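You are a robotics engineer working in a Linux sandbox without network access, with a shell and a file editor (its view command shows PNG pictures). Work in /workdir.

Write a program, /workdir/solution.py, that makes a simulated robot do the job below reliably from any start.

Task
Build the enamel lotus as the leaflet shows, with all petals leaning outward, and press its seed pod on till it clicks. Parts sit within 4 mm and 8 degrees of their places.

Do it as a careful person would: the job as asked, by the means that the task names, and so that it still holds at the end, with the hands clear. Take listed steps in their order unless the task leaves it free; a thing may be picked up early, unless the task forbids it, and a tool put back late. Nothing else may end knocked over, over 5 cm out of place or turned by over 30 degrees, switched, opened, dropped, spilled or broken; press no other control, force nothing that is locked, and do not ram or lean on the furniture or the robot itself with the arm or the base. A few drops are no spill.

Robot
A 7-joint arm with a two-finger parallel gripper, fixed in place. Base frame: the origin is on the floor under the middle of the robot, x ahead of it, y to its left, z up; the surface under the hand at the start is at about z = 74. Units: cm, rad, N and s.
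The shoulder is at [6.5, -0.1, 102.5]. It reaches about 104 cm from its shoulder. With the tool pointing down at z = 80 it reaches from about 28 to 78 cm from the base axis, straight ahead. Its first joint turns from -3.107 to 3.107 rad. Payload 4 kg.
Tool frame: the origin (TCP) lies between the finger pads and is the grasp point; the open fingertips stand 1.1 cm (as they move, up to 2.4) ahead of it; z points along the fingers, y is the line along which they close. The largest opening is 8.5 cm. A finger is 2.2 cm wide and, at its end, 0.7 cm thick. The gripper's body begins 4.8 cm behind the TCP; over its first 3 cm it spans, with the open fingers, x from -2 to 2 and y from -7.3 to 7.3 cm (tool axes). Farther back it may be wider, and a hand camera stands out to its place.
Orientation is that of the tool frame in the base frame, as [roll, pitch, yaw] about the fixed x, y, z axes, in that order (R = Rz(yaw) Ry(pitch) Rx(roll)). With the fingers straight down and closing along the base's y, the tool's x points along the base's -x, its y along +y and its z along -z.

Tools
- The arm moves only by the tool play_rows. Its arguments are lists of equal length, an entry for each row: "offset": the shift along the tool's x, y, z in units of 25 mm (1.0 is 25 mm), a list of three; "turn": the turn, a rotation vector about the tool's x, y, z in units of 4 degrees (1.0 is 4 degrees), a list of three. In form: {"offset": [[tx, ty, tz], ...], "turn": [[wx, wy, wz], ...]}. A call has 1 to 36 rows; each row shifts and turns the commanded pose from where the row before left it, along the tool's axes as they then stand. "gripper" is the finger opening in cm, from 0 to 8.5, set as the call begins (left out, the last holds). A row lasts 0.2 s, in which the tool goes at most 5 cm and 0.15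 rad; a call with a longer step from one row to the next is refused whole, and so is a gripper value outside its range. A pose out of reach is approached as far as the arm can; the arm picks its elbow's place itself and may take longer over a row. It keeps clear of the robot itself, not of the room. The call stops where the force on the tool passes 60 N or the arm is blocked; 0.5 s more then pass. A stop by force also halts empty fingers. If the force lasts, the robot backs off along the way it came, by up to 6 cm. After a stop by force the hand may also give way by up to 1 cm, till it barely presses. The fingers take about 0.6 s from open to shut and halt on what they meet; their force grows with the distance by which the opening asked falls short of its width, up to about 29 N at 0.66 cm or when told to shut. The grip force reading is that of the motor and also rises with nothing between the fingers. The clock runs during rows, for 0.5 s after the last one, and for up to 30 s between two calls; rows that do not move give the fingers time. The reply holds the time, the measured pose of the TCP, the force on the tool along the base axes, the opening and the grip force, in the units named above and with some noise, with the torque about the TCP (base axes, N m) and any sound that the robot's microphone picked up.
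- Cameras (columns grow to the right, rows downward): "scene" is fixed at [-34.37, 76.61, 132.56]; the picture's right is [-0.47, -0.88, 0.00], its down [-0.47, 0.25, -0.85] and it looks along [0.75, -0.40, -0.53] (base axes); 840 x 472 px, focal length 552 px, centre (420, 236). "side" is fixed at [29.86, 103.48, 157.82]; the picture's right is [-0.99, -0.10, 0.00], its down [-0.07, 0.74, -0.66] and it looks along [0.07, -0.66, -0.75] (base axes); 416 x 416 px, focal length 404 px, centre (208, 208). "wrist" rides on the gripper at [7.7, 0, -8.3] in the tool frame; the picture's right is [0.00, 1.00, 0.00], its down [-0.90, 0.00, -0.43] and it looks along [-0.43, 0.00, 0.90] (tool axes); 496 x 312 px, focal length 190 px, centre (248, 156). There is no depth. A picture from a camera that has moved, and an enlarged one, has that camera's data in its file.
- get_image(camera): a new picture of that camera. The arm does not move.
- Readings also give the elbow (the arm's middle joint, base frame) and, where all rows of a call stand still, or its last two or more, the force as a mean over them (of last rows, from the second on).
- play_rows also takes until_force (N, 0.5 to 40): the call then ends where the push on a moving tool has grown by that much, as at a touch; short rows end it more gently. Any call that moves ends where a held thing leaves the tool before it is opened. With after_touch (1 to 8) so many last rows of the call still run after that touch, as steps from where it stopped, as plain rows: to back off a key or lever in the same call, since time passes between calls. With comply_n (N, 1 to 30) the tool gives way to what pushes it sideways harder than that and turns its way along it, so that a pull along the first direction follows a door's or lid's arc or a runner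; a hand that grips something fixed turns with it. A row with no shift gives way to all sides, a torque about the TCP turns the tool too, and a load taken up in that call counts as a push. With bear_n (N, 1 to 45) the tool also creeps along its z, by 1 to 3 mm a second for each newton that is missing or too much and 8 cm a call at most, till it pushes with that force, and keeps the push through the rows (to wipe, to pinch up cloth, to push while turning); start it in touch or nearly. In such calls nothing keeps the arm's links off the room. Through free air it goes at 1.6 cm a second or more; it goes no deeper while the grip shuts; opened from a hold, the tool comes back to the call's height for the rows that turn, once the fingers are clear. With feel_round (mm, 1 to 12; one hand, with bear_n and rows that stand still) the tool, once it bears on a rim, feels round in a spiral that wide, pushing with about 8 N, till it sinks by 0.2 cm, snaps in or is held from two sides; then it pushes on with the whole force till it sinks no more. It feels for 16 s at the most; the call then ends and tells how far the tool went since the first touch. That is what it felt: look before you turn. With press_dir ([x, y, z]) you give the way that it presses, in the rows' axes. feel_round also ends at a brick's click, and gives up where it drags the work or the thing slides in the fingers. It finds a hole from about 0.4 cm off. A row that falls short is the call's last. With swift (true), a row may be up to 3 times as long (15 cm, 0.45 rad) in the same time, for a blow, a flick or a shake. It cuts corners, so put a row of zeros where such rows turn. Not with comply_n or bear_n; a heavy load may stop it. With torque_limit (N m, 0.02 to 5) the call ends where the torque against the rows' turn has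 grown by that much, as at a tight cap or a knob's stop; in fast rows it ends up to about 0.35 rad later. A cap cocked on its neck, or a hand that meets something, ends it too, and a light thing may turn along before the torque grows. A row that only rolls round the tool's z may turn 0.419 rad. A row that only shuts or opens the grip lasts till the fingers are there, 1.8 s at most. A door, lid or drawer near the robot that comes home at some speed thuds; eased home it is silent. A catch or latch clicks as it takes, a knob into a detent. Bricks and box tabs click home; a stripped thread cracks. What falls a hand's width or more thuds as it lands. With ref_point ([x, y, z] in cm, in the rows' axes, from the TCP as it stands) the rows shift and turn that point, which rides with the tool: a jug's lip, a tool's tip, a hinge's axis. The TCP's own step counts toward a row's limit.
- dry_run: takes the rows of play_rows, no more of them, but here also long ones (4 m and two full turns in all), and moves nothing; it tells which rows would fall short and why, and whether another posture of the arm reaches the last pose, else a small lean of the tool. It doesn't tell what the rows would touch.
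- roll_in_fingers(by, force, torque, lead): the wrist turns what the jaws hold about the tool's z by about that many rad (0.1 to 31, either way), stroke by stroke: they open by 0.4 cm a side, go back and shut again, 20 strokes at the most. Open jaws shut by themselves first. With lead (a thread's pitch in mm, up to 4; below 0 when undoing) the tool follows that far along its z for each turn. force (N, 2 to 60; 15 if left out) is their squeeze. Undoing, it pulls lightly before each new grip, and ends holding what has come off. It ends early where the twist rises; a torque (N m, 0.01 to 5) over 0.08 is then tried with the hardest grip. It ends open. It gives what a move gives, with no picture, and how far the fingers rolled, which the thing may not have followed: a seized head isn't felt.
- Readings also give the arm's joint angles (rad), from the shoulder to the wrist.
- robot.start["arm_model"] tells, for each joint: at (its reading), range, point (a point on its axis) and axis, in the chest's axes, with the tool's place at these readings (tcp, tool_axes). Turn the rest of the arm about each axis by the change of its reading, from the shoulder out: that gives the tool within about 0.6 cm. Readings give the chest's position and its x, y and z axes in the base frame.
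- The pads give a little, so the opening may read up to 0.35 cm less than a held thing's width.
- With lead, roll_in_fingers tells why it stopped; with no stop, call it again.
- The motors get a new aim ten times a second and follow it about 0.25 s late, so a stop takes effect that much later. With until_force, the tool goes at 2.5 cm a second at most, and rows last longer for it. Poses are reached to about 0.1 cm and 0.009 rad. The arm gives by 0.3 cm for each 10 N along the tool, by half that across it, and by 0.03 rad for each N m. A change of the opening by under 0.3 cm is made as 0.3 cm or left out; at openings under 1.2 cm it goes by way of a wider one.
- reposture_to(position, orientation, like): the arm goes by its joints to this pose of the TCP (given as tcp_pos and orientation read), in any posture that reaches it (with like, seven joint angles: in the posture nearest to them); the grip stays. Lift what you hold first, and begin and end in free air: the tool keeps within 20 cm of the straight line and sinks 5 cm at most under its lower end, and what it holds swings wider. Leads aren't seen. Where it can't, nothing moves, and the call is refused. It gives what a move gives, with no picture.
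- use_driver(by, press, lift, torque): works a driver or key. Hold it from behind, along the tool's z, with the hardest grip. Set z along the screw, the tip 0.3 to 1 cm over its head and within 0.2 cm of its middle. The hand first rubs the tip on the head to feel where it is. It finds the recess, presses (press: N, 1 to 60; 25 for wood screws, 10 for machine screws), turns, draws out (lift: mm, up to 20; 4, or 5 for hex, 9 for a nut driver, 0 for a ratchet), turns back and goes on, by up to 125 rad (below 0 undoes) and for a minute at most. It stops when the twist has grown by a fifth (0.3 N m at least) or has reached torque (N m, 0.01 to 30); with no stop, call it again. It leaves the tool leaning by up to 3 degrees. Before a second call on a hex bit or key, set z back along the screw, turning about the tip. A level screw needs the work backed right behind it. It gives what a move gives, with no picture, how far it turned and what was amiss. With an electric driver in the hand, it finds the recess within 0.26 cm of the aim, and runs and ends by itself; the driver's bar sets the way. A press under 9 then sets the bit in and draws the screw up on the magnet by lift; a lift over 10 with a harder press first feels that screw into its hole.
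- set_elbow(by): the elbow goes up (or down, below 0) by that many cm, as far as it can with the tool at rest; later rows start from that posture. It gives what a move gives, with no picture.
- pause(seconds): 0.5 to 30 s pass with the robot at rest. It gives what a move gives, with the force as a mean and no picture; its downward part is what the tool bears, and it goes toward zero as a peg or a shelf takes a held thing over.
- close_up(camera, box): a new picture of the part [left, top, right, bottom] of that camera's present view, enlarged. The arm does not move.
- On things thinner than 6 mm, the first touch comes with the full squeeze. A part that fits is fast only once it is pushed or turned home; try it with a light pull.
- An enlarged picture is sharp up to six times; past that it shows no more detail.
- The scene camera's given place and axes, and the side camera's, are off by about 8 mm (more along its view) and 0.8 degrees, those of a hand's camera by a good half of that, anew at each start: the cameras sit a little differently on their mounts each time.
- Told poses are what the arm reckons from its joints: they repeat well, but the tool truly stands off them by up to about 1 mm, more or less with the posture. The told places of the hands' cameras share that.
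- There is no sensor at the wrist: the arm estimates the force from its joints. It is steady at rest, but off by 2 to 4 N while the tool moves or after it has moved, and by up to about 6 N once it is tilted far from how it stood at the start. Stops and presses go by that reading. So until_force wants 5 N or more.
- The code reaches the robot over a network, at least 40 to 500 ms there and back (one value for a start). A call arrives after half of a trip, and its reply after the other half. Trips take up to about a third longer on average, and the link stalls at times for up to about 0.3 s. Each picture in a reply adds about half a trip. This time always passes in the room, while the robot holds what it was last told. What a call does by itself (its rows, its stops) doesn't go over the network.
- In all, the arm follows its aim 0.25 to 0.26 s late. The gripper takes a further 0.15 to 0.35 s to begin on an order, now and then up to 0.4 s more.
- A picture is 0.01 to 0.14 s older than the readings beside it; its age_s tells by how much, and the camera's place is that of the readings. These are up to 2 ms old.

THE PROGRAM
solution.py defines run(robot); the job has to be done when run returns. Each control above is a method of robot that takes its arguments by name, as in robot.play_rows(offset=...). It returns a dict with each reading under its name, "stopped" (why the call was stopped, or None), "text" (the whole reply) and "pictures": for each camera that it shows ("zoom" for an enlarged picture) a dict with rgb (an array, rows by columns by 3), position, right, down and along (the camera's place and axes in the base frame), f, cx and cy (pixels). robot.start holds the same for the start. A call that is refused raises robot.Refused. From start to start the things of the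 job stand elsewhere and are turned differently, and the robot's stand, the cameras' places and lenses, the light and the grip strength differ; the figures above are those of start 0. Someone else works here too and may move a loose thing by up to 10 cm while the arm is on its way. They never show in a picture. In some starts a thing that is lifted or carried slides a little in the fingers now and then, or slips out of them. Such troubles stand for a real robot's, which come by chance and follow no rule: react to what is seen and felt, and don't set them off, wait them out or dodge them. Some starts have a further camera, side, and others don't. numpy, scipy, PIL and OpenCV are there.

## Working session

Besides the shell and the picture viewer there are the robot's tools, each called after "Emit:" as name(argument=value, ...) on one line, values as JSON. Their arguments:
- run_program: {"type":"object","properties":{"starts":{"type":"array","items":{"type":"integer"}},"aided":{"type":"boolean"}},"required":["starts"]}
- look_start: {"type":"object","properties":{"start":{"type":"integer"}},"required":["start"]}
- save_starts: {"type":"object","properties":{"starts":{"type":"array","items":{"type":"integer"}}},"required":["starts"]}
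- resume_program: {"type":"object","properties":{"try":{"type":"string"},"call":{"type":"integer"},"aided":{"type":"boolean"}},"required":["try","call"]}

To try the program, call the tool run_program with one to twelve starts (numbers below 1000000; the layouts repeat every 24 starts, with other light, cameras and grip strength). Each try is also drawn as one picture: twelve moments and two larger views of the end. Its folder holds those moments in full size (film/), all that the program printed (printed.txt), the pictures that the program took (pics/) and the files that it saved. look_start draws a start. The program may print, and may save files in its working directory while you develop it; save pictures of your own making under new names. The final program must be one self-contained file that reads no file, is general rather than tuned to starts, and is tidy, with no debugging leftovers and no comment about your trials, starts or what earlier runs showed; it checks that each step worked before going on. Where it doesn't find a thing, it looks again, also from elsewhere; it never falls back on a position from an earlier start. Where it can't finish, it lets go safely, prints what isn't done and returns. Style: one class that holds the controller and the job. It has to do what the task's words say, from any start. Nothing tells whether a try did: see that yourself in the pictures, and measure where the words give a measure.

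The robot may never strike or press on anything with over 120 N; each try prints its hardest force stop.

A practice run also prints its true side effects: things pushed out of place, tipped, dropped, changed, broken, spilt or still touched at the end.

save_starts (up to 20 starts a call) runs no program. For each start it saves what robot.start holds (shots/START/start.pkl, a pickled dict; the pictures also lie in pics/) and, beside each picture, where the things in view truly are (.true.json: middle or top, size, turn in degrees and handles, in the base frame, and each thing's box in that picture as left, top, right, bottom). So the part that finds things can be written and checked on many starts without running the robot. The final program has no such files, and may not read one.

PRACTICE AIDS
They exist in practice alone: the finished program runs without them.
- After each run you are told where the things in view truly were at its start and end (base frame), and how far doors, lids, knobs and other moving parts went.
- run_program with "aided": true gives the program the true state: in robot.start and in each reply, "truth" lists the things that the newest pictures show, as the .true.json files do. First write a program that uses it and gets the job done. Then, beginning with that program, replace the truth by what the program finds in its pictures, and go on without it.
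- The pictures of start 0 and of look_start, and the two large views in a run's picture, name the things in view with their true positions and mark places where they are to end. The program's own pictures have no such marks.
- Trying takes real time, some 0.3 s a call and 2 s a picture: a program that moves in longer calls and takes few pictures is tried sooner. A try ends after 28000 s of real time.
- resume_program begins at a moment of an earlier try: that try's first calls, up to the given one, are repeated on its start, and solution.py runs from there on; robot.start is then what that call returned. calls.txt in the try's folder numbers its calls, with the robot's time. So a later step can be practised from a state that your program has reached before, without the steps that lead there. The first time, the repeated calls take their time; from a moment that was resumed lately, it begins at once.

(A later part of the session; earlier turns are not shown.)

View /workdir/v/a.png

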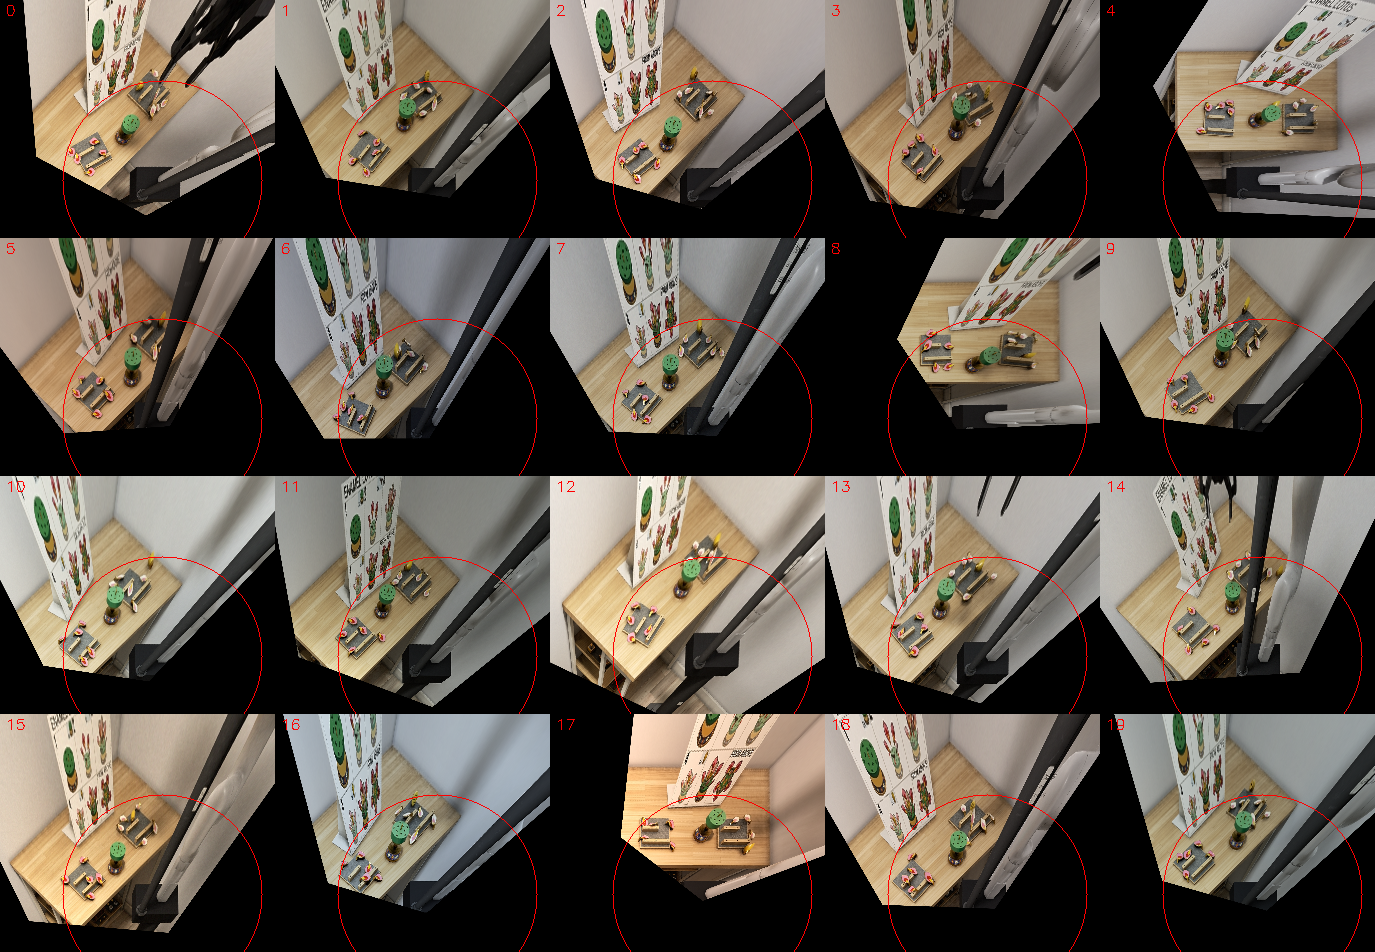

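```bash
cd /workdir; ls; cat dev/p1.py
```

```text
dev
mm.py
montage.py
pics
runs
shots
solution.py
start0
v
"""Builds the enamel lotus: five large petals, five small petals, then the seed pod.

All lengths are in cm. Poses are 4 x 4 matrices in the base frame unless said otherwise.
"""
from types import SimpleNamespace as Record

import cv2
import numpy as np
from scipy.interpolate import CubicSpline
from scipy.ndimage import gaussian_filter1d
from scipy.optimize import least_squares
from scipy.spatial import cKDTree
from scipy.spatial.transform import Rotation

rad = np.radians
UP = np.array([0.0, 0.0, 1.0])


# ---------------------------------------------------------------- geometry

def unit(v):
    v = np.asarray(v, float)
    return v / np.maximum(np.linalg.norm(v, axis=-1, keepdims=True), 1e-12)


def rot(vector):
    return cv2.Rodrigues(np.asarray(vector, float))[0]


def rot_vector(R):
    return Rotation.from_matrix(R).as_rotvec()


def pose(R=np.eye(3), p=(0, 0, 0)):
    T = np.eye(4)
    T[:3, :3], T[:3, 3] = R, p
    return T


def flat_pose(p, yaw):
    return pose(rot([0, 0, yaw]), p)


def inverse(T):
    return pose(T[:3, :3].T, -T[:3, :3].T @ T[:3, 3])


def apply(T, points):
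    return np.asarray(points) @ T[:3, :3].T + T[:3, 3]


def shifted(T, by):
    return pose(T[:3, :3], T[:3, 3] + by)


def angle_between(a, b):
    return float(np.arccos(np.clip(unit(a) @ unit(b), -1, 1)))


def turn_between(A, B):
    return float(np.linalg.norm(rot_vector(A[:3, :3].T @ B[:3, :3])))


def heading(v):
    return float(np.arctan2(v[1], v[0]))


def level(angle):
    return np.array([np.cos(angle), np.sin(angle), 0.0])


def grid(*axes):
    return np.stack(np.meshgrid(*axes, indexing="ij"), -1).reshape(-1, len(axes))


def box_points(low, high, step):
    return grid(*[np.linspace(a, b, int(np.ceil((b - a) / step)) + 1) for a, b in zip(low, high)])


# ---------------------------------------------------------------- the parts

# A petal's frame sits under its collar, z up the tab, x the way the blade leans. Its rim, middle
# zone and yellow heart are each given along the blade: (from, to, half widths, heights).
PETAL_SHAPES = {
    "large": dict(lean=47.4, borders=[
        (0.550, 6.917,
         [0.701, 1.211, 1.661, 2.049, 2.360, 2.568, 2.654, 2.599, 2.407, 2.078, 1.640, 1.085, 0.325],
         [-0.030, -0.055, -0.005, 0.090, 0.199, 0.291, 0.341, 0.338, 0.277, 0.182, 0.091, 0.041, 0.068]),
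        (1.285, 5.070,
         [0.805, 1.043, 1.232, 1.333, 1.330, 1.216, 0.989, 0.644, 0.151],
         [-0.071, -0.075, -0.091, -0.116, -0.147, -0.180, -0.212, -0.240, -0.260]),
        (0.600, 2.826,
         [0.470, 0.539, 0.660, 0.707, 0.641, 0.472, 0.189],
         [0.049, -0.023, -0.091, -0.155, -0.215, -0.272, -0.324]),
    ]),
    "small": dict(lean=24.0, borders=[
        (0.550, 6.585,
         [0.617, 0.967, 1.326, 1.632, 1.873, 2.041, 2.107, 2.066, 1.916, 1.653, 1.308, 0.876, 0.275],
         [-0.006, -0.066, -0.058, -0.005, 0.069, 0.140, 0.190, 0.215, 0.215, 0.204, 0.206, 0.242, 0.335]),
        (1.220, 4.866,
         [0.653, 0.845, 0.994, 1.073, 1.075, 0.985, 0.800, 0.523, 0.108],
         [-0.029, -0.047, -0.065, -0.079, -0.090, -0.095, -0.092, -0.081, -0.059]),
        (0.600, 2.682,
         [0.363, 0.401, 0.516, 0.561, 0.508, 0.385, 0.171],
         [0.071, 0.010, -0.046, -0.096, -0.140, -0.179, -0.212]),
    ]),
}
RIM_RADIUS, RIM_FOOT, BLADE_THICKNESS = 0.132, 0.88, 0.2
TAB_LENGTH = 1.4
PLATE_HEIGHT, PLATE_RADIUS, PEG_HEIGHT = 7.8, 5.8, 1.3
SLOT_RING = {"large": (4.6, 0.0), "small": (2.7, rad(36))}
FELT_HEIGHT, RACK_HEIGHT, BOARD_HALF = 0.9, 2.5, 12.0
RACKS = [((-10.5, -9.65), (10.5, -7.35)), ((-10.5, 0.35), (2.0, 2.65))]
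RACK_SLOTS = [(-8.6, -8.5), (0.0, -8.5), (8.6, -8.5), (-8.6, 1.5), (0.0, 1.5)]


def petal_model(lean, borders):
    """The painted borders of a petal, the points of its body and the place to hold it."""
    s, c = np.sin(rad(lean)), np.cos(rad(lean))
    blade = pose(np.array([[s, 0, -c], [0, 1, 0], [c, 0, s]]), [0.01, 0, 0.35])
    curves = []
    for (first, last, widths, heights), count in zip(borders, (44, 26, 14)):
        u = np.linspace(first, last, count)
        spline = CubicSpline(np.linspace(first, last, len(widths)), np.c_[widths, heights])
        curves.append(np.c_[u, spline(u)])

    def terms(p):
        u, v = p[:, 0], p[:, 1] ** 2
        return np.c_[u ** 0, u, u ** 2, u ** 3, v, v * u, v * u ** 2]

    known = np.vstack(curves)
    surface = np.linalg.lstsq(terms(known), known[:, 2], rcond=None)[0]
    rows = []
    for zone, curve in enumerate(curves):
        for side in (1, -1):
            p = curve * [1, side, 1]
            along = unit(np.gradient(p, axis=0))
            slope = [(terms(p + d) - terms(p)) @ surface / 0.01 for d in 0.01 * np.eye(3)[:2]]
            out = side * unit(np.cross(np.c_[-slope[0], -slope[1], np.ones(len(p))], along))
            rows.append((p, along, out, side * np.cross(along, out), np.full(len(p), zone)))
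    p, along, out, face, zone = (np.concatenate(column) for column in zip(*rows))
    rim = curves[0]
    inside = grid(np.arange(0.2, rim[-1, 0], 0.35), np.arange(-2.8, 2.81, 0.35), [0.0])
    inside = inside[np.abs(inside[:, 1]) < np.interp(inside[:, 0], rim[:, 0], rim[:, 1]) - 0.15]
    inside[:, 2] = terms(inside) @ surface - 0.08
    stem = np.vstack([box_points((-0.15, -0.4, -1.3), (0.15, 0.4, 0), 0.4),
                      box_points((-0.3, -0.58, 0.1), (0.3, 0.58, 0.32), 0.4)])
    widest = rim[rim[:, 1].argmax()]
    R = blade[:3, :3]
    return Record(
        points=apply(blade, p), along=along @ R.T, out=out @ R.T, face=face @ R.T, zone=zone,
        body=np.vstack([apply(blade, p[zone == 0][::2]), apply(blade, inside), stem]),
        waist=apply(blade, widest * [1, 0, 1]), width=2 * widest[1], blade=blade,
        heart=apply(blade, [1.75, 0, -0.15]), middle=apply(blade, [3.4, 0, -0.25]))


PETALS = {kind: petal_model(**shape) for kind, shape in PETAL_SHAPES.items()}


def slot_poses(kind):
    """Where petals of this kind sit, in the frame of the stand's plate."""
    radius, first = SLOT_RING[kind]
    return [flat_pose(radius * level(a), a) for a in first + rad(72) * np.arange(5)]


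# ---------------------------------------------------------------- fitting outlines to pictures
#
# An outline is a function of the eye's place (in the part's frame) that gives the visible edge
# points, their directions along and out, and the colour change expected on the way out.

ZONE_COLOURS = np.array([[0, 1, -1], [-1, 1, 0], [0.5, -1, 0.5]])


def petal_outline(kind):
    m = PETALS[kind]

    def outline(eye):
        sight = unit(eye - m.points)
        facing = (sight * m.face).sum(1)
        side = np.sign(np.median(facing))
        face = side * m.face
        swing = np.maximum(RIM_FOOT, np.arctan2((sight * m.out).sum(1), side * facing))[:, None]
        on_rim = RIM_RADIUS * (np.sin(swing) * face - np.cos(swing) * m.out)
        points = m.points + np.where(m.zone[:, None] == 0, on_rim, (side < 0) * BLADE_THICKNESS * face)
        seen = side * facing > 0.3
        return points[seen], m.along[seen], m.out[seen], ZONE_COLOURS[m.zone[seen]]
    return outline


def slots_outline(slots):
    rows = []
    for slot in slots:
        for axis, half, spread in ((0, 0.265, np.linspace(-0.38, 0.38, 5)), (1, 0.52, (-0.13, 0, 0.13))):
            for sign in (1, -1):
                out, along = sign * slot[:3, axis], slot[:3, 1 - axis]
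                rows += [(slot[:3, 3] + half * out + t * along, along, out, np.full(3, 0.5)) for t in spread]
    columns = [np.array(column) for column in zip(*rows)]
    return lambda eye: columns


STAND_OUTLINE = slots_outline(slot_poses("large") + slot_poses("small"))


def project(view, points):
    local = apply(inverse(view.camera), points)
    return local[..., :2] / np.maximum(local[..., 2:], 0.5) * view.f + view.centre


def find_edges(view, T, outline, reach):
    """Searches across each outline point, `reach` cm either way, for its colour change."""
    points, along, out, colours = outline(apply(inverse(T), view.camera[:3, 3]))
    world = apply(T, points)
    pixels = project(view, world)
    height, width = view.rgb.shape[:2]
    depth = (world - view.camera[:3, 3]) @ view.camera[:3, 2]
    shown = (depth > 2) & (pixels > 2).all(1) & (pixels < [width - 3, height - 3]).all(1)
    if shown.sum() < 8:
        return None
    points, world, pixels, along, out, colours = (a[shown] for a in (points, world, pixels, along, out, colours))
    normals = unit((project(view, world + 0.01 * along @ T[:3, :3].T) - pixels)[:, ::-1] * [1, -1])
    normals *= np.sign(((project(view, world + 0.01 * out @ T[:3, :3].T) - pixels) * normals).sum(1))[:, None]
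    scale = view.f / depth[shown].mean()
    span = max(2.0, reach * scale)
    step = max(0.5, span / 16)
    steps = np.arange(-np.ceil(span / step) - 4, np.ceil(span / step) + 5) * step
    spots = (pixels[:, None] + normals[:, None] * steps[:, None]).astype(np.float32)
    samples = cv2.remap(view.rgb, spots[..., 0], spots[..., 1], cv2.INTER_LINEAR, borderMode=cv2.BORDER_REPLICATE)
    change = gaussian_filter1d((samples * colours[:, None]).sum(2), 1.8, axis=1, order=1)[:, 4:-4]
    steps = steps[4:-4]
    best = (change * (1 - 0.4 * (steps / span) ** 2)).argmax(1).clip(1, len(steps) - 2)
    before, peak, after = (change[np.arange(len(best)), best + k] for k in (-1, 0, 1))
    found = (peak > max(1.2, 0.2 * np.percentile(peak, 70))) & (peak > 0.97 * np.maximum(before, after))
    miss = steps[best] + step * np.clip(0.5 * (before - after) / np.minimum(before - 2 * peak + after, -1e-6), -1, 1)
    return Record(points=points, world=world, normals=normals, miss=miss, found=found, scale=scale,
                  pixels=pixels + normals * miss[:, None])


def fit_outline(views, T, outline, reaches, free=(1, 1, 1, 1, 1, 1)):
    """Moves a pose till its outline lies on the edges in the views.

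    `free` marks the turns about and the shifts along the base axes that may change. Returns the
    pose and the share of the outline that agrees with the pictures.
    """
    free = np.array(free, bool)
    share = 0.0
    for reach in reaches:
        edges = [(view, find_edges(view, T, outline, reach)) for view in views]
        edges = [(view, e) for view, e in edges if e]
        if sum(e.found.sum() for _, e in edges) < 12:
            return T, 0.0
        pivot = np.vstack([e.world for _, e in edges]).mean(0)
        slopes, misses, limits = [], [], []
        for view, e in edges:
            local = apply(inverse(view.camera), e.world)
            pull = np.c_[e.normals, -(e.normals * local[:, :2]).sum(1) / local[:, 2]] * view.f / local[:, 2:]
            pull = pull @ view.camera[:3, :3].T / e.scale
            slopes.append(np.c_[np.cross(e.world - pivot, pull), pull][e.found][:, free])
            misses.append(e.miss[e.found] / e.scale)
            limits.append(np.full(e.found.sum(), max(0.04, 0.9 / e.scale)))
        slopes, misses, limits = np.vstack(slopes), np.concatenate(misses), np.concatenate(limits)
        damping = np.diag(np.array([8, 8, 8, 0.6, 0.6, 0.6])[free] * reach ** 2)
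        move = np.zeros(free.sum())
        for width in (1.0, 0.5, 0.3, 0.2):
            weights = 1 / (1 + ((misses - slopes @ move) / (width * reach)) ** 2) ** 2
            move = np.linalg.solve(slopes.T * weights @ slopes + damping, slopes.T * weights @ misses)
        share = (np.abs(misses - slopes @ move) < limits).sum() / sum(len(e.found) for _, e in edges)
        twist = np.zeros(6)
        twist[free] = move
        R = rot(twist[:3])
        T = pose(R, pivot + twist[3:] - R @ pivot) @ T
    return T, float(share)


COARSE = (0.8, 0.6, 0.5, 0.4, 0.3, 0.2, 0.15)
FINE = (0.3, 0.2, 0.15, 0.1, 0.08, 0.08)
UPRIGHT = (0, 0, 1, 1, 1, 1)

# The wrist camera's nominal place in the tool frame.
WRIST_CAMERA = pose(rot([0, -0.4444, 0]) @ rot([0, 0, np.pi / 2]), [7.668, 0, -8.29])


def make_view(picture, mount=np.eye(4)):
    axes = Rotation.from_matrix(np.array([picture[k] for k in ("right", "down", "along")]).T).as_matrix()
    told = pose(axes, picture["position"])
    return Record(rgb=np.asarray(picture["rgb"], np.float32), f=picture["f"], told=told, camera=told @ mount,
                  centre=np.array([picture["cx"], picture["cy"]]) - 0.5, tool=told @ inverse(WRIST_CAMERA))


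def fingertip(opening):
    """How far the fingertips stand ahead of the TCP."""
    return np.sqrt(5.75 ** 2 - (opening / 2 - 0.57) ** 2) - 3.3


# The pod's frame sits under its ferrule, z toward the seeds; the profile lists (z, radius).
POD_PROFILE = np.array([(0, 0), (0, 1.09), (1.26, 1.06), (2.65, 1.57), (4.26, 1.57), (4.42, 1.52), (4.56, 1.2), (4.56, 0)])
POD_EDGE = np.array([-0.5, -0.3, 1.0])


def pod_outline(eye):
    z, r = POD_PROFILE.T
    slant = unit(np.diff(POD_PROFILE, axis=0))
    distance, toward = np.hypot(*eye[:2]), heading(eye)
    rows = []

    def normal(face, radial):
        return slant[face, 0] * radial - slant[face, 1] * UP

    def hidden(p):
        ray = p + np.arange(0.4, 5, 0.3)[:, None] * unit(eye - p)
        return (np.hypot(ray[:, 0], ray[:, 1]) < np.interp(ray[:, 2], z[1:-1], r[1:-1], 0, 0) - 0.04).any()

    for face in (1, 2, 3):
        cosine = (r[face] + slant[face, 1] / slant[face, 0] * (eye[2] - z[face])) / max(distance, 1e-6)
        for side in (1, -1) if abs(cosine) < 0.97 else ():
            radial = level(toward + side * np.arccos(cosine))
            for t in np.linspace(0.1, 0.9, 8):
                height, radius = POD_PROFILE[face] + t * (POD_PROFILE[face + 1] - POD_PROFILE[face])
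                along = slant[face, 1] * radial + slant[face, 0] * UP
                rows.append((radius * radial + height * UP, along, normal(face, radial), POD_EDGE))
    for angle in toward + rad(np.arange(5, 360, 10)):
        radial, along = level(angle), level(angle + np.pi / 2)
        for ring in range(1, len(z) - 1):
            p = r[ring] * radial + z[ring] * UP
            below, above = (normal(face, radial) @ unit(eye - p) for face in (ring - 1, ring))
            if ring == 2:
                if min(below, above) > 0.3:
                    rows.append((p, along, UP, np.array([0.0, 1.0, -1.0])))
            elif below * above < 0:
                out = abs(above) * normal(ring - 1, radial) + abs(below) * normal(ring, radial)
                rows.append((p, along, unit(out), POD_EDGE))
    return [np.array(column) for column in zip(*[row for row in rows if not hidden(row[0])])]
```

```bash
cd /workdir; cat dev/p2.py; cat dev/base.py; cat dev/mk.sh; cat dev/cal.py; ls dev runs; cat dev/e5.py
```

```text
# ---------------------------------------------------------------- the hand's shape

def hand_boxes(opening, shut=None):
    """Boxes (frame, half sizes) round the hand, in the tool frame, as it closes to `shut`."""
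    shut = opening if shut is None else shut
    inner, outer = shut / 2, opening / 2
    tip, back = fingertip(shut), fingertip(opening)
    boxes = []

    def box(x, y, z):
        low, high = np.sort([x, y, z], axis=1).T
        boxes.append((pose(p=(low + high) / 2), (high - low) / 2))

    def link(a, b, half_width):
        along = unit([0, *np.subtract(b, a)])
        frame = pose(np.c_[[1, 0, 0], np.cross(along, [1, 0, 0]), along], [0, *np.add(a, b) / 2])
        boxes.append((frame, np.array([half_width, 0.65, np.linalg.norm(np.subtract(b, a)) / 2 + 0.5])))

    for s in (1, -1):
        box((-1.1, 1.1), (s * inner, s * (outer + 0.72)), (back - 3.75, tip))
    for s in (1, -1):
        box((-0.8, 0.8), (s * (outer + 0.6), s * (outer + 1.35)), (back - 3.75, tip - 0.65))
        box((-1.45, 1.45), (s * (inner + 0.1), s * (outer + 1.6)), (back - 5.3, tip - 3.6))
        link((s * (outer + 2.7), back - 5.0), (s * (5.8 + 0.1 * opening), -6.6 - 0.28 * opening), 1.5)
        link((s * (outer + 0.8), back - 4.6), (s * 1.3, -7.7), 1.95)
    box((-1.9, 1.9), (-4.3, 4.3), (-10.5, -5.0))
    box((-3.9, 3.9), (-3.9, 3.9), (-33, -10.3))
    box((-5.5, -3), (-1.8, 1.8), (-12.4, -8.5))
    box((3.5, 10.4), (-1.6, 1.6), (-13, -8.3))
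    box((3, 8.2), (-4.6, 4.6), (-17.2, -13.8))
    frames, halves = (np.array(column) for column in zip(*boxes))
    corners = np.vstack([apply(f, grid(*[(-1, 1)] * 3) * h) for f, h in boxes])
    return Record(axes=frames[:, :3, :3], centres=frames[:, None, :3, 3], halves=halves[:, None], corners=corners)


def box_distances(hand, points):
    """Distance of each point (tool frame) from each of the hand's boxes; below 0 inside."""
    beyond = np.abs((points - hand.centres) @ hand.axes) - hand.halves
    return np.linalg.norm(np.maximum(beyond, 0), axis=2) + np.minimum(beyond.max(2), 0)
import numpy as np, pickle, time
from scipy.spatial.transform import Rotation as Rot

def rotv(v): return Rot.from_rotvec(v).as_matrix()
def logr(R): return Rot.from_matrix(R).as_rotvec()
def unit(v):
    v=np.asarray(v,float); return v/np.linalg.norm(v)
def pose(R=np.eye(3),p=(0,0,0)):
    T=np.eye(4); T[:3,:3]=R; T[:3,3]=p; return T
def inv(T): return pose(T[:3,:3].T,-T[:3,:3].T@T[:3,3])
def tool_of(r): return pose(Rot.from_euler('xyz',r['orientation']).as_matrix(), r['tcp_pos'])
def cam_of(p):
    R=Rot.from_matrix(np.array([p['right'],p['down'],p['along']]).T).as_matrix()
    return pose(R,p['position'])

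class Arm:
    def __init__(s,start):
        m=start['arm_model']; s.q0=np.array(m['at']); s.lim=np.array(m['range'])
        s.pt=np.array(m['point'])+start['chest position']; s.ax=np.array([unit(a) for a in m['axis']])
        s.T0=pose(Rot.from_matrix(np.array(m['tool_axes']).T).as_matrix(), np.array(m['tcp'])+start['chest position'])
    def fk(s,q):
        R=np.eye(3); t=np.zeros(3); P=[];A=[]
        for i in range(7):
            P.append(R@s.pt[i]+t); A.append(R@s.ax[i])
            r=rotv(s.ax[i]*(q[i]-s.q0[i]))
            t=t+R@(s.pt[i]-r@s.pt[i]); R=R@r
        return pose(R,t)@s.T0, np.array(P), np.array(A)
    def ik(s,T,q):
        q=np.array(q,float)
        for it in range(80):
            F,P,A=s.fk(q)
            e=np.r_[T[:3,3]-F[:3,3],30*logr(T[:3,:3]@F[:3,:3].T)]
            if np.linalg.norm(e)<.02: return q
            J=np.vstack([np.cross(A,F[:3,3]-P).T,30*A.T])
            dq=J.T@np.linalg.solve(J@J.T+4*np.eye(6),e)
            dq*=min(1,.4/np.abs(dq).max())
            q=np.clip(q+dq,s.lim[:,0]+.05,s.lim[:,1]-.05)
        return None
CAM=pose(np.array([[0,1,0],[-.9030,0,-.4296],[-.4296,0,.9030]]).T,[7.65,0,-8.3])
CAM[:3,:3]=Rot.from_matrix(CAM[:3,:3]).as_matrix()
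class Dev:
    def __init__(s,robot):
        s.robot=robot; s.r=robot.start; s.arm=Arm(robot.start); s.log=[]
    @property
    def T(s): return tool_of(s.r)
    def rows(s,T,step=4.,ang=.12,**kw):
        T0=s.T; rv=logr(T0[:3,:3].T@T[:3,:3]); d=T[:3,3]-T0[:3,3]
        n=int(max(1,np.ceil(np.linalg.norm(d)/step),np.ceil(np.linalg.norm(rv)/ang)))
        off=[(( T0[:3,:3]@rotv(rv*i/n)).T@d/n/2.5).tolist() for i in range(n)]
        tn=[(rv/n/np.radians(4)).tolist()]*n
        for k in range(0,n,36):
            s.r=s.robot.play_rows(offset=off[k:k+36],turn=tn[k:k+36],**kw)
        return s.r
    def grip(s,w,n=5):
        s.r=s.robot.play_rows(offset=[[0,0,0]]*n,turn=[[0,0,0]]*n,gripper=w); return s.r
    def best_q(s,T):
        az=np.arctan2(T[1,3],T[0,3]-6); best=None
        for q7 in (-2,0,2):
          for q5 in (0,):
            q=s.arm.ik(T,[az,.5,0,1.4,q5,1.2,q7])
            if q is None: continue
            c=np.abs(q[2])+.2*np.abs(q[6])
            if best is None or c<best[0]: best=(c,q)
        return None if best is None else best[1]
    def repost(s,T,q=None):
        if q is None: q=s.best_q(T)
        if q is None: return False
        try:
            s.r=s.robot.reposture_to(position=T[:3,3].tolist(),orientation=Rot.from_matrix(T[:3,:3]).as_euler('xyz').tolist(),like=list(map(float,q)))
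        except s.robot.Refused as e:
            print('refused',e); return False
        return True
    def zoom(s,point,half,tag='',cam='wrist'):
        C=s.T@CAM; p=inv(C)@np.r_[point,1]; u=248+189.5*p[0]/p[2]; v=156+189.5*p[1]/p[2]
        h=max(26,189.5*half/p[2]); w=h*496/312
        u=np.clip(u,w,496-w); v=np.clip(v,h,312-h)
        r=s.robot.close_up(camera='wrist',box=[int(u-w),int(v-h),int(u+w),int(v+h)])
        pic=r['pictures']['zoom']; pic=dict(pic); pic['tag']=tag; pic['tool']=s.T; pic['grip']=s.r['grip_width']; pic['keys']=list(r.keys()); pic['truth']=r.get('truth')
        s.log.append(pic); return pic
    def save(s,name='log.pkl'): pickle.dump(s.log,open(name,'wb'))
def view_pose(target,dist,az,el_tilt,roll_az):
    """tool pose: camera looks at target from azimuth az, el_tilt off vertical"""
    d=-np.array([np.sin(el_tilt)*np.cos(az),np.sin(el_tilt)*np.sin(az),np.cos(el_tilt)])
    dn=np.array([np.cos(roll_az),np.sin(roll_az),0]); dn=unit(dn-d*(dn@d))
    C=pose(np.array([np.cross(dn,d),dn,d]).T,np.array(target)-dist*d)
    return C@inv(CAM)
python3 - "$1" <<'P'
import sys,numpy as np
D=np.load('dev/D0.npy'); D[2,3]-=.04
open('solution.py','w').write(open('dev/base.py').read()+open('dev/p1.py').read()+open(sys.argv[1]).read().replace('DZERO',str(D.tolist())))
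P
import sys; sys.path.insert(0,'dev')
from base import *
import cv2
from scipy.optimize import least_squares
L=pickle.load(open('runs/005_start0/log.pkl','rb'))
X=np.mean([inv(p['tool'])@cam_of(p) for p in L],0); print(X.round(4), np.std([inv(p['tool'])@cam_of(p) for p in L],0).round(4))
L+=pickle.load(open('runs/006_start0/log.pkl','rb'))
S=[p for p in L if p['tag']=='stand']
def proj(C,p,P):
    Q=(P-C[:3,3])@C[:3,:3]; return Q[:,:2]/Q[:,2:]*p['f']+[p['cx']-.5,p['cy']-.5]
def slots(x):
    cx,cy,z,yaw,r1,r2=x
    a=yaw+np.arange(10)*np.pi/5; r=np.where(np.arange(10)%2==0,r1,r2)
    return np.c_[cx+r*np.cos(a),cy+r*np.sin(a),np.full(10,z)]
obs=[]
for p in S:
    g=p['rgb'].astype(np.float32).max(2); g=cv2.resize(g,None,fx=4,fy=4,interpolation=cv2.INTER_CUBIC)
    m=(g<55).astype(np.uint8); n,lab,st,cen=cv2.connectedComponentsWithStats(m)
    c=np.array([(cen[i]+.5)/4-.5 for i in range(1,n) if 1000<st[i,4]<9000])
    obs.append(c)
best=None
for yaw in np.radians(np.arange(0,72,2)):
    P=slots([38.8,32.6,81.5,yaw,4.75,2.75])
    e=sum(np.minimum(20,np.linalg.norm(proj(cam_of(p),p,P)[:,None]-o[None],axis=2).min(1)).sum() for p,o in zip(S,obs))
    if best is None or e<best[0]: best=(e,yaw)
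print(best[0],np.degrees(best[1]))
x=np.r_[38.8,32.6,81.5,best[1],4.75,2.75,np.zeros(6),0,0]
def res(x,full=False):
    D=pose(rotv(x[6:9]),x[9:12]); out=[]
    for p,o in zip(S,obs):
        q=dict(p); q['f']=p['f']*(1+x[12]*FREE)
        u=proj(cam_of(p)@D,q,slots(x[:6])); d=u[:,None]-o[None]; k=np.linalg.norm(d,axis=2).argmin(1); out.append(d[np.arange(10),k])
    return np.array(out) if full else np.r_[np.array(out).ravel(),x[12:]*.01]
for FREE in (1,0):
    r=least_squares(res,x,loss='soft_l1',f_scale=.5); print(r.x.round(4),np.degrees(r.x[3]),np.degrees(r.x[6:9]))
    e=res(r.x,True); print(np.sqrt((e**2).mean(1)).round(2).tolist(), e.mean(1).round(2).tolist())
np.save('dev/D0.npy',pose(rotv(r.x[6:9]),r.x[9:12]))
dev:
D0.npy
base.py
cal.py
e1.py
e2.py
e3.py
e4.py
e5.py
fitmodel.py
fitpod.py
mk.sh
model_L.pkl
model_S.pkl
p1.py
p2.py
shapes.txt
show.py
t1.py

runs:
002_start1
003_start0
004_start0
005_start0
006_start0
007_start0
008_start0
009_start0
def run(robot):
    d=Dev(robot); np.set_printoptions(precision=3,suppress=True,linewidth=200)
    T=pose(rot([0,0,.5])@np.diag([1,-1,-1.])@rot([0,.3,0]),[42,27,95]); d.repost(T); cmd=T.copy()
    def err(tag): print(tag,d.T[:3,3]-cmd[:3,3],np.degrees(logr(d.T[:3,:3]@cmd[:3,:3].T)).round(2),d.r['contact_force'])
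    err('repost'); d.r=robot.pause(seconds=1); err('pause'); d.r=robot.pause(seconds=2); err('pause')
    rng=np.random.default_rng(0)
    for k,v in enumerate([(0,0,0),(0,0,-4),(0,0,-.5),(0,0,-.5),(.05,0,0),(.05,0,0),(0,.1,0),(0,-.1,0),(0,0,-.5),(0,0,-.5),(0,0,-.5),(0,0,2),(0,0,-.5),(0,0,-.5),(3,0,0),(0,0,-.5),(0,3,0),(0,0,-.5),(0,0,0)]):
        n=3; o=cmd[:3,:3].T@np.array(v)/n/2.5; d.r=robot.play_rows(offset=[o.tolist()]*n,turn=[[0,0,0]]*n); cmd[:3,3]+=v; err(v)
        if k%3==0: d.r=robot.pause(seconds=1); err('   pause')
```

```bash
cd /workdir; cat dev/e4.py; cat dev/t1.py; ls shots/0 shots/0/pics; cat shots/0/pics/*scene*.true.json | head -c 3500; cat mm.py
```

```text
D0=np.array(DZERO)
def run(robot):
    d=Dev(robot); np.set_printoptions(precision=2,suppress=True,linewidth=200)
    def st(tag): print(tag,[d.r[k] for k in ('stopped','tcp_pos','contact_force','grip_width','grip_force')], [l for l in d.r['text'].split('\n') if 'sound' in l or 'click' in l])
    def look(pt,half,tag):
        d.r=robot.pause(seconds=.6); return make_view(d.zoom(pt,half,tag),D0)
    def scene(point,half,tag,cam='scene'):
        p=robot.start['pictures'][cam]; q=inv(cam_of(p))@np.r_[point,1]; u=p['cx']+p['f']*q[0]/q[2]; v=p['cy']+p['f']*q[1]/q[2]; h=p['f']*half/q[2]
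        pic=dict(robot.close_up(camera=cam,box=[int(u-h),int(v-h),int(u+h),int(v+h)])['pictures']['zoom']); pic['tag']=tag; d.log.append(pic)
    def ds(T): return f"{T[:3,3]} {Rot.from_matrix(T[:3,:3]).as_euler('xyz',degrees=True).round(1)}"
    m=PETALS['large']; ol=petal_outline('large')
    for e,p,b,flip,px,dep,sl in [([-0.09,52.687,83.134],[33.239,51.723,75.835],52,-1,0,.8,0),([-3.305,64.935,20.225],[21.611,47.649,77.181],35,-1,.2,.9,4)]:
        P=pose(Rot.from_euler('xyz',e,degrees=True).as_matrix(),p)
        b=rad(b); z=np.array([np.sin(b),0,-np.cos(b)]); x=flip*np.array([-np.cos(b),0,-np.sin(b)])
        R=np.c_[x,np.cross(z,x),z]; G=pose(R,m.waist-R@[px,0,fingertip(5.3)-dep])
        T=P@G; print(apply(T,[[-1.1,0,fingertip(5.3)],[1.1,0,fingertip(5.3)]])[:,2])
        if not d.repost(shifted(T,[0,0,15])): print('no'); continue
        d.grip(6.5); d.rows(shifted(T,-4*T[:3,2]))
        v=look(apply(P,m.middle),4.5,'pre'); P2,s=fit_outline([v],P,ol,FINE); print('pre',ds(P2),s)
        d.rows(T,step=1.,until_force=8); st('down')
        d.grip(0,8); st('grip')
        v=look(apply(P,m.middle),4.5,'grip'); P2,s=fit_outline([v],P,ol,FINE); print('gripped',ds(P2),s, ds(G@inv(v.tool)@P2))
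        d.rows(shifted(d.T,[0,0,18]),step=2.); st('lift')
        H=inv(G); v=look(apply(d.T@H,m.middle),4.5,'held'); P2,s=fit_outline([v],v.tool@H,ol,COARSE+FINE); H=inv(v.tool)@P2; print('held',ds(G@H),s)
        S=flat_pose([38.786,32.6415,81.8],.2001); SL=slot_poses('large')[sl]; slot=S@SL
        T=slot@inv(H); print(d.repost(shifted(T,[0,0,8]))); d.rows(shifted(T,[0,0,2.2]),step=2)
        for k in range(2):
            v=look(slot[:3,3]+[0,0,2],6,'over'); P2,s=fit_outline([v],v.tool@H,ol,FINE); H=inv(v.tool)@P2; S2,s2=fit_outline([v],S,STAND_OUTLINE,FINE,UPRIGHT)
            print('over',ds(G@H),round(s,2),ds(S2),round(s2,2),'rel',ds(inv(S2@SL)@P2))
            T=S2@SL@inv(H); d.rows(shifted(T,[0,0,1.7])); st('al')
        scene(slot[:3,3]+[0,0,2],6,'sc')
        for h in (1.1,.6,0.05):
            d.rows(shifted(T,[0,0,h]),step=.2,until_force=6); st('ins %.1f'%h)
            v=look(slot[:3,3]+[0,0,2],6,'in'); P2,s=fit_outline([v],v.tool@H,ol,FINE); print('  inhand',ds(G@inv(v.tool)@P2),round(s,2),'rel',ds(inv(S2@SL)@P2))
        d.grip(6.3); st('open')
        d.rows(shifted(d.T,-4*d.T[:3,2]),step=1)
        v=look(slot[:3,3]+[0,0,2],6,'done'); P2,s=fit_outline([v],slot,ol,FINE); print('done',ds(inv(S2@SL)@P2),s)
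        scene(slot[:3,3]+[0,0,2],6,'sc')
        d.rows(shifted(d.T,[0,0,10]))
    d.save()
exec(open('dev/p1.py').read()+open('dev/p2.py').read())
np.set_printoptions(precision=2,suppress=True,linewidth=200)
for k in PETALS: print(k,PETALS[k].waist,PETALS[k].width,PETALS[k].body.max(0),len(PETALS[k].body))
lean=pose(rot([0,rad(1.8),0]))
plate=grid(np.arange(-6,6,.3),np.arange(-6,6,.3),[0]); plate=plate[np.hypot(*plate.T[:2])<5.8]
for kind in ('large','small'):
    m=PETALS[kind]; sl=slot_poses(kind)
    pts=[apply(s@lean,m.body) for s in sl[1:]]+[plate]
    if kind=='small': pts+=[apply(s@lean,PETALS['large'].body) for s in slot_poses('large')]
    pts=np.vstack(pts); hand=hand_boxes(m.width+.5,m.width-.1)
    print(kind,'petal-petal',[round(cKDTree(pts[pts[:,2]>.1]).query(apply(shifted(sl[0],[0,0,h]),m.body))[0].min(),2) for h in (0,1,2,3,4)])
    for flip in (1,-1):
      for dep in (.5,.9):
        out=[]
        for b in range(-70,81,10):
            b=rad(b); z=np.array([np.sin(b),0,-np.cos(b)]); x=flip*np.array([-np.cos(b),0,-np.sin(b)]); R=np.c_[x,np.cross(z,x),z]
            c=[]
            for px in (-.6,0,.6):
                G=pose(R,m.waist-R@[px,0,fingertip(m.width)-dep])
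                c.append(min(box_distances(hand,apply(inverse(shifted(sl[0]@G,[0,0,h])),pts)).min() for h in (0,1,2))-.1)
            out.append(max(c))
        print(' ',flip,dep,np.array(out))
print('  beta    ',np.arange(-70,81,10))
pts=np.vstack([apply(s@lean,PETALS['small'].body) for s in slot_poses('small')])
for b in (0,10,20,30):
  print('pod',b,np.array([min(box_distances(hand_boxes(4,3.1),apply(inverse(shifted(pose(rot([0,0,rad(a)])@rot([0,rad(b),0])@np.diag([1,-1,-1.]),[0,0,3.5])@pose(p=[0,0,-1.6]),[0,0,h])),pts)).min() for h in (0,1,2,3))-.1 for a in range(0,72,9)]))
import pickle,json
ims=[]
for i in range(20):
    s=pickle.load(open(f'shots/{i}/start.pkl','rb')); v=make_view(s['pictures']['scene'])
    P=grid(np.arange(150,-40,-.8),np.arange(130,-90,-.8),[74]).reshape(238,275,3); u=project(v,P).astype('f4'); im=cv2.remap(v.rgb,u[...,0],u[...,1],cv2.INTER_LINEAR).astype('u1')
    cv2.circle(im,(int(130/.8),int(144/.8)),int(80/.8),(255,0,0),1); cv2.putText(im,str(i),(5,15),0,.5,(255,0,0)); ims.append(im)
cv2.imwrite('v/a.png',np.vstack([np.hstack(ims[k:k+5]) for k in range(0,20,5)])[...,::-1])
shots/0:
pics
start.pkl

shots/0/pics:
000_scene.json
000_scene.png
000_scene.true.json
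000_side.json
000_side.png
000_side.true.json
000_wrist.json
000_wrist.png
000_wrist.true.json
{"time_s": 0.0, "things": [{"name": "lotus stand", "centre": [38.8, 32.6, 78.5], "size": [12.0, 12.0, 9.1], "yaw": 101.0, "tilt": 0, "foot_top_z": [74.0, 83.1], "box": [408, 203, 474, 273]}, {"name": "large petal", "centre": [11.4, 58.5, 74.8], "size": [5.7, 5.3, 6.7], "yaw": -51.0, "tilt": 57, "foot_top_z": [69.8, 79.8], "box": [343, 385, 401, 430]}, {"name": "large petal", "centre": [33.6, 54.7, 75.2], "size": [5.7, 5.3, 6.7], "yaw": 83.0, "tilt": 50, "foot_top_z": [70.9, 79.6], "box": [310, 288, 363, 312]}, {"name": "large petal", "centre": [24.3, 48.7, 76.0], "size": [5.7, 5.3, 6.7], "yaw": 20.0, "tilt": 63, "foot_top_z": [71.8, 80.1], "box": [374, 305, 419, 331]}, {"name": "large petal", "centre": [21.9, 68.0, 75.0], "size": [5.7, 5.3, 6.7], "yaw": -135.0, "tilt": 61, "foot_top_z": [70.1, 80.0], "box": [257, 358, 297, 405]}, {"name": "large petal", "centre": [27.5, 73.0, 74.5], "size": [5.7, 5.3, 6.7], "yaw": -126.0, "tilt": 52, "foot_top_z": [69.6, 79.4], "box": [206, 351, 256, 388]}, {"name": "small petal", "centre": [60.0, 13.8, 79.1], "size": [3.0, 4.2, 8.0], "yaw": 46.0, "tilt": 1, "foot_top_z": [75.1, 83.1], "box": [460, 151, 472, 178]}, {"name": "small petal", "centre": [55.2, 11.5, 75.8], "size": [3.0, 4.2, 8.0], "yaw": 15.0, "tilt": 50, "foot_top_z": [72.1, 79.6], "box": [472, 173, 501, 199]}, {"name": "small petal", "centre": [64.3, 1.0, 74.7], "size": [3.0, 4.2, 8.0], "yaw": 89.0, "tilt": 71, "foot_top_z": [71.3, 78.0], "box": [491, 158, 508, 173]}, {"name": "small petal", "centre": [59.5, 7.9, 75.6], "size": [3.0, 4.2, 8.0], "yaw": 11.0, "tilt": 91, "foot_top_z": [73.7, 77.5], "box": [475, 170, 502, 181]}, {"name": "small petal", "centre": [87.0, 9.1, 74.5], "size":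 [3.0, 4.2, 8.0], "yaw": -133.0, "tilt": 70, "foot_top_z": [71.7, 77.3], "box": [411, 135, 442, 143]}, {"name": "seed pod", "centre": [73.4, 21.4, 76.4], "size": [3.2, 3.2, 4.6], "yaw": -140.0, "tilt": 78, "foot_top_z": [73.8, 78.9], "box": [397, 154, 419, 168]}, {"name": "large petal board", "centre": [26.6, 56.8, 75.2], "size": [24.0, 24.0, 2.5], "yaw": -60.0, "tilt": 0, "foot_top_z": [74.0, 76.5], "box": [224, 269, 450, 428]}]}import sys, cv2, numpy as np
# mm.py out cols width files...
out=sys.argv[1]; cols=int(sys.argv[2]); W=int(sys.argv[3]); fs=sys.argv[4:]
ims=[cv2.imread(f) for f in fs]
ims=[cv2.resize(i,(W,int(i.shape[0]*W/i.shape[1])),interpolation=cv2.INTER_AREA if W<i.shape[1] else cv2.INTER_CUBIC) for i in ims]
H=max(i.shape[0] for i in ims)
ims=[np.pad(i,((0,H-i.shape[0]),(0,0),(0,0))) for i in ims]
for i,f in zip(ims,fs): cv2.putText(i,f.split('/')[-1][:-4],(5,15),0,0.5,(0,255,255),1)
while len(ims)%cols: ims.append(ims[0]*0)
cv2.imwrite(out,np.vstack([np.hstack(ims[k:k+cols]) for k in range(0,len(ims),cols)]))
```

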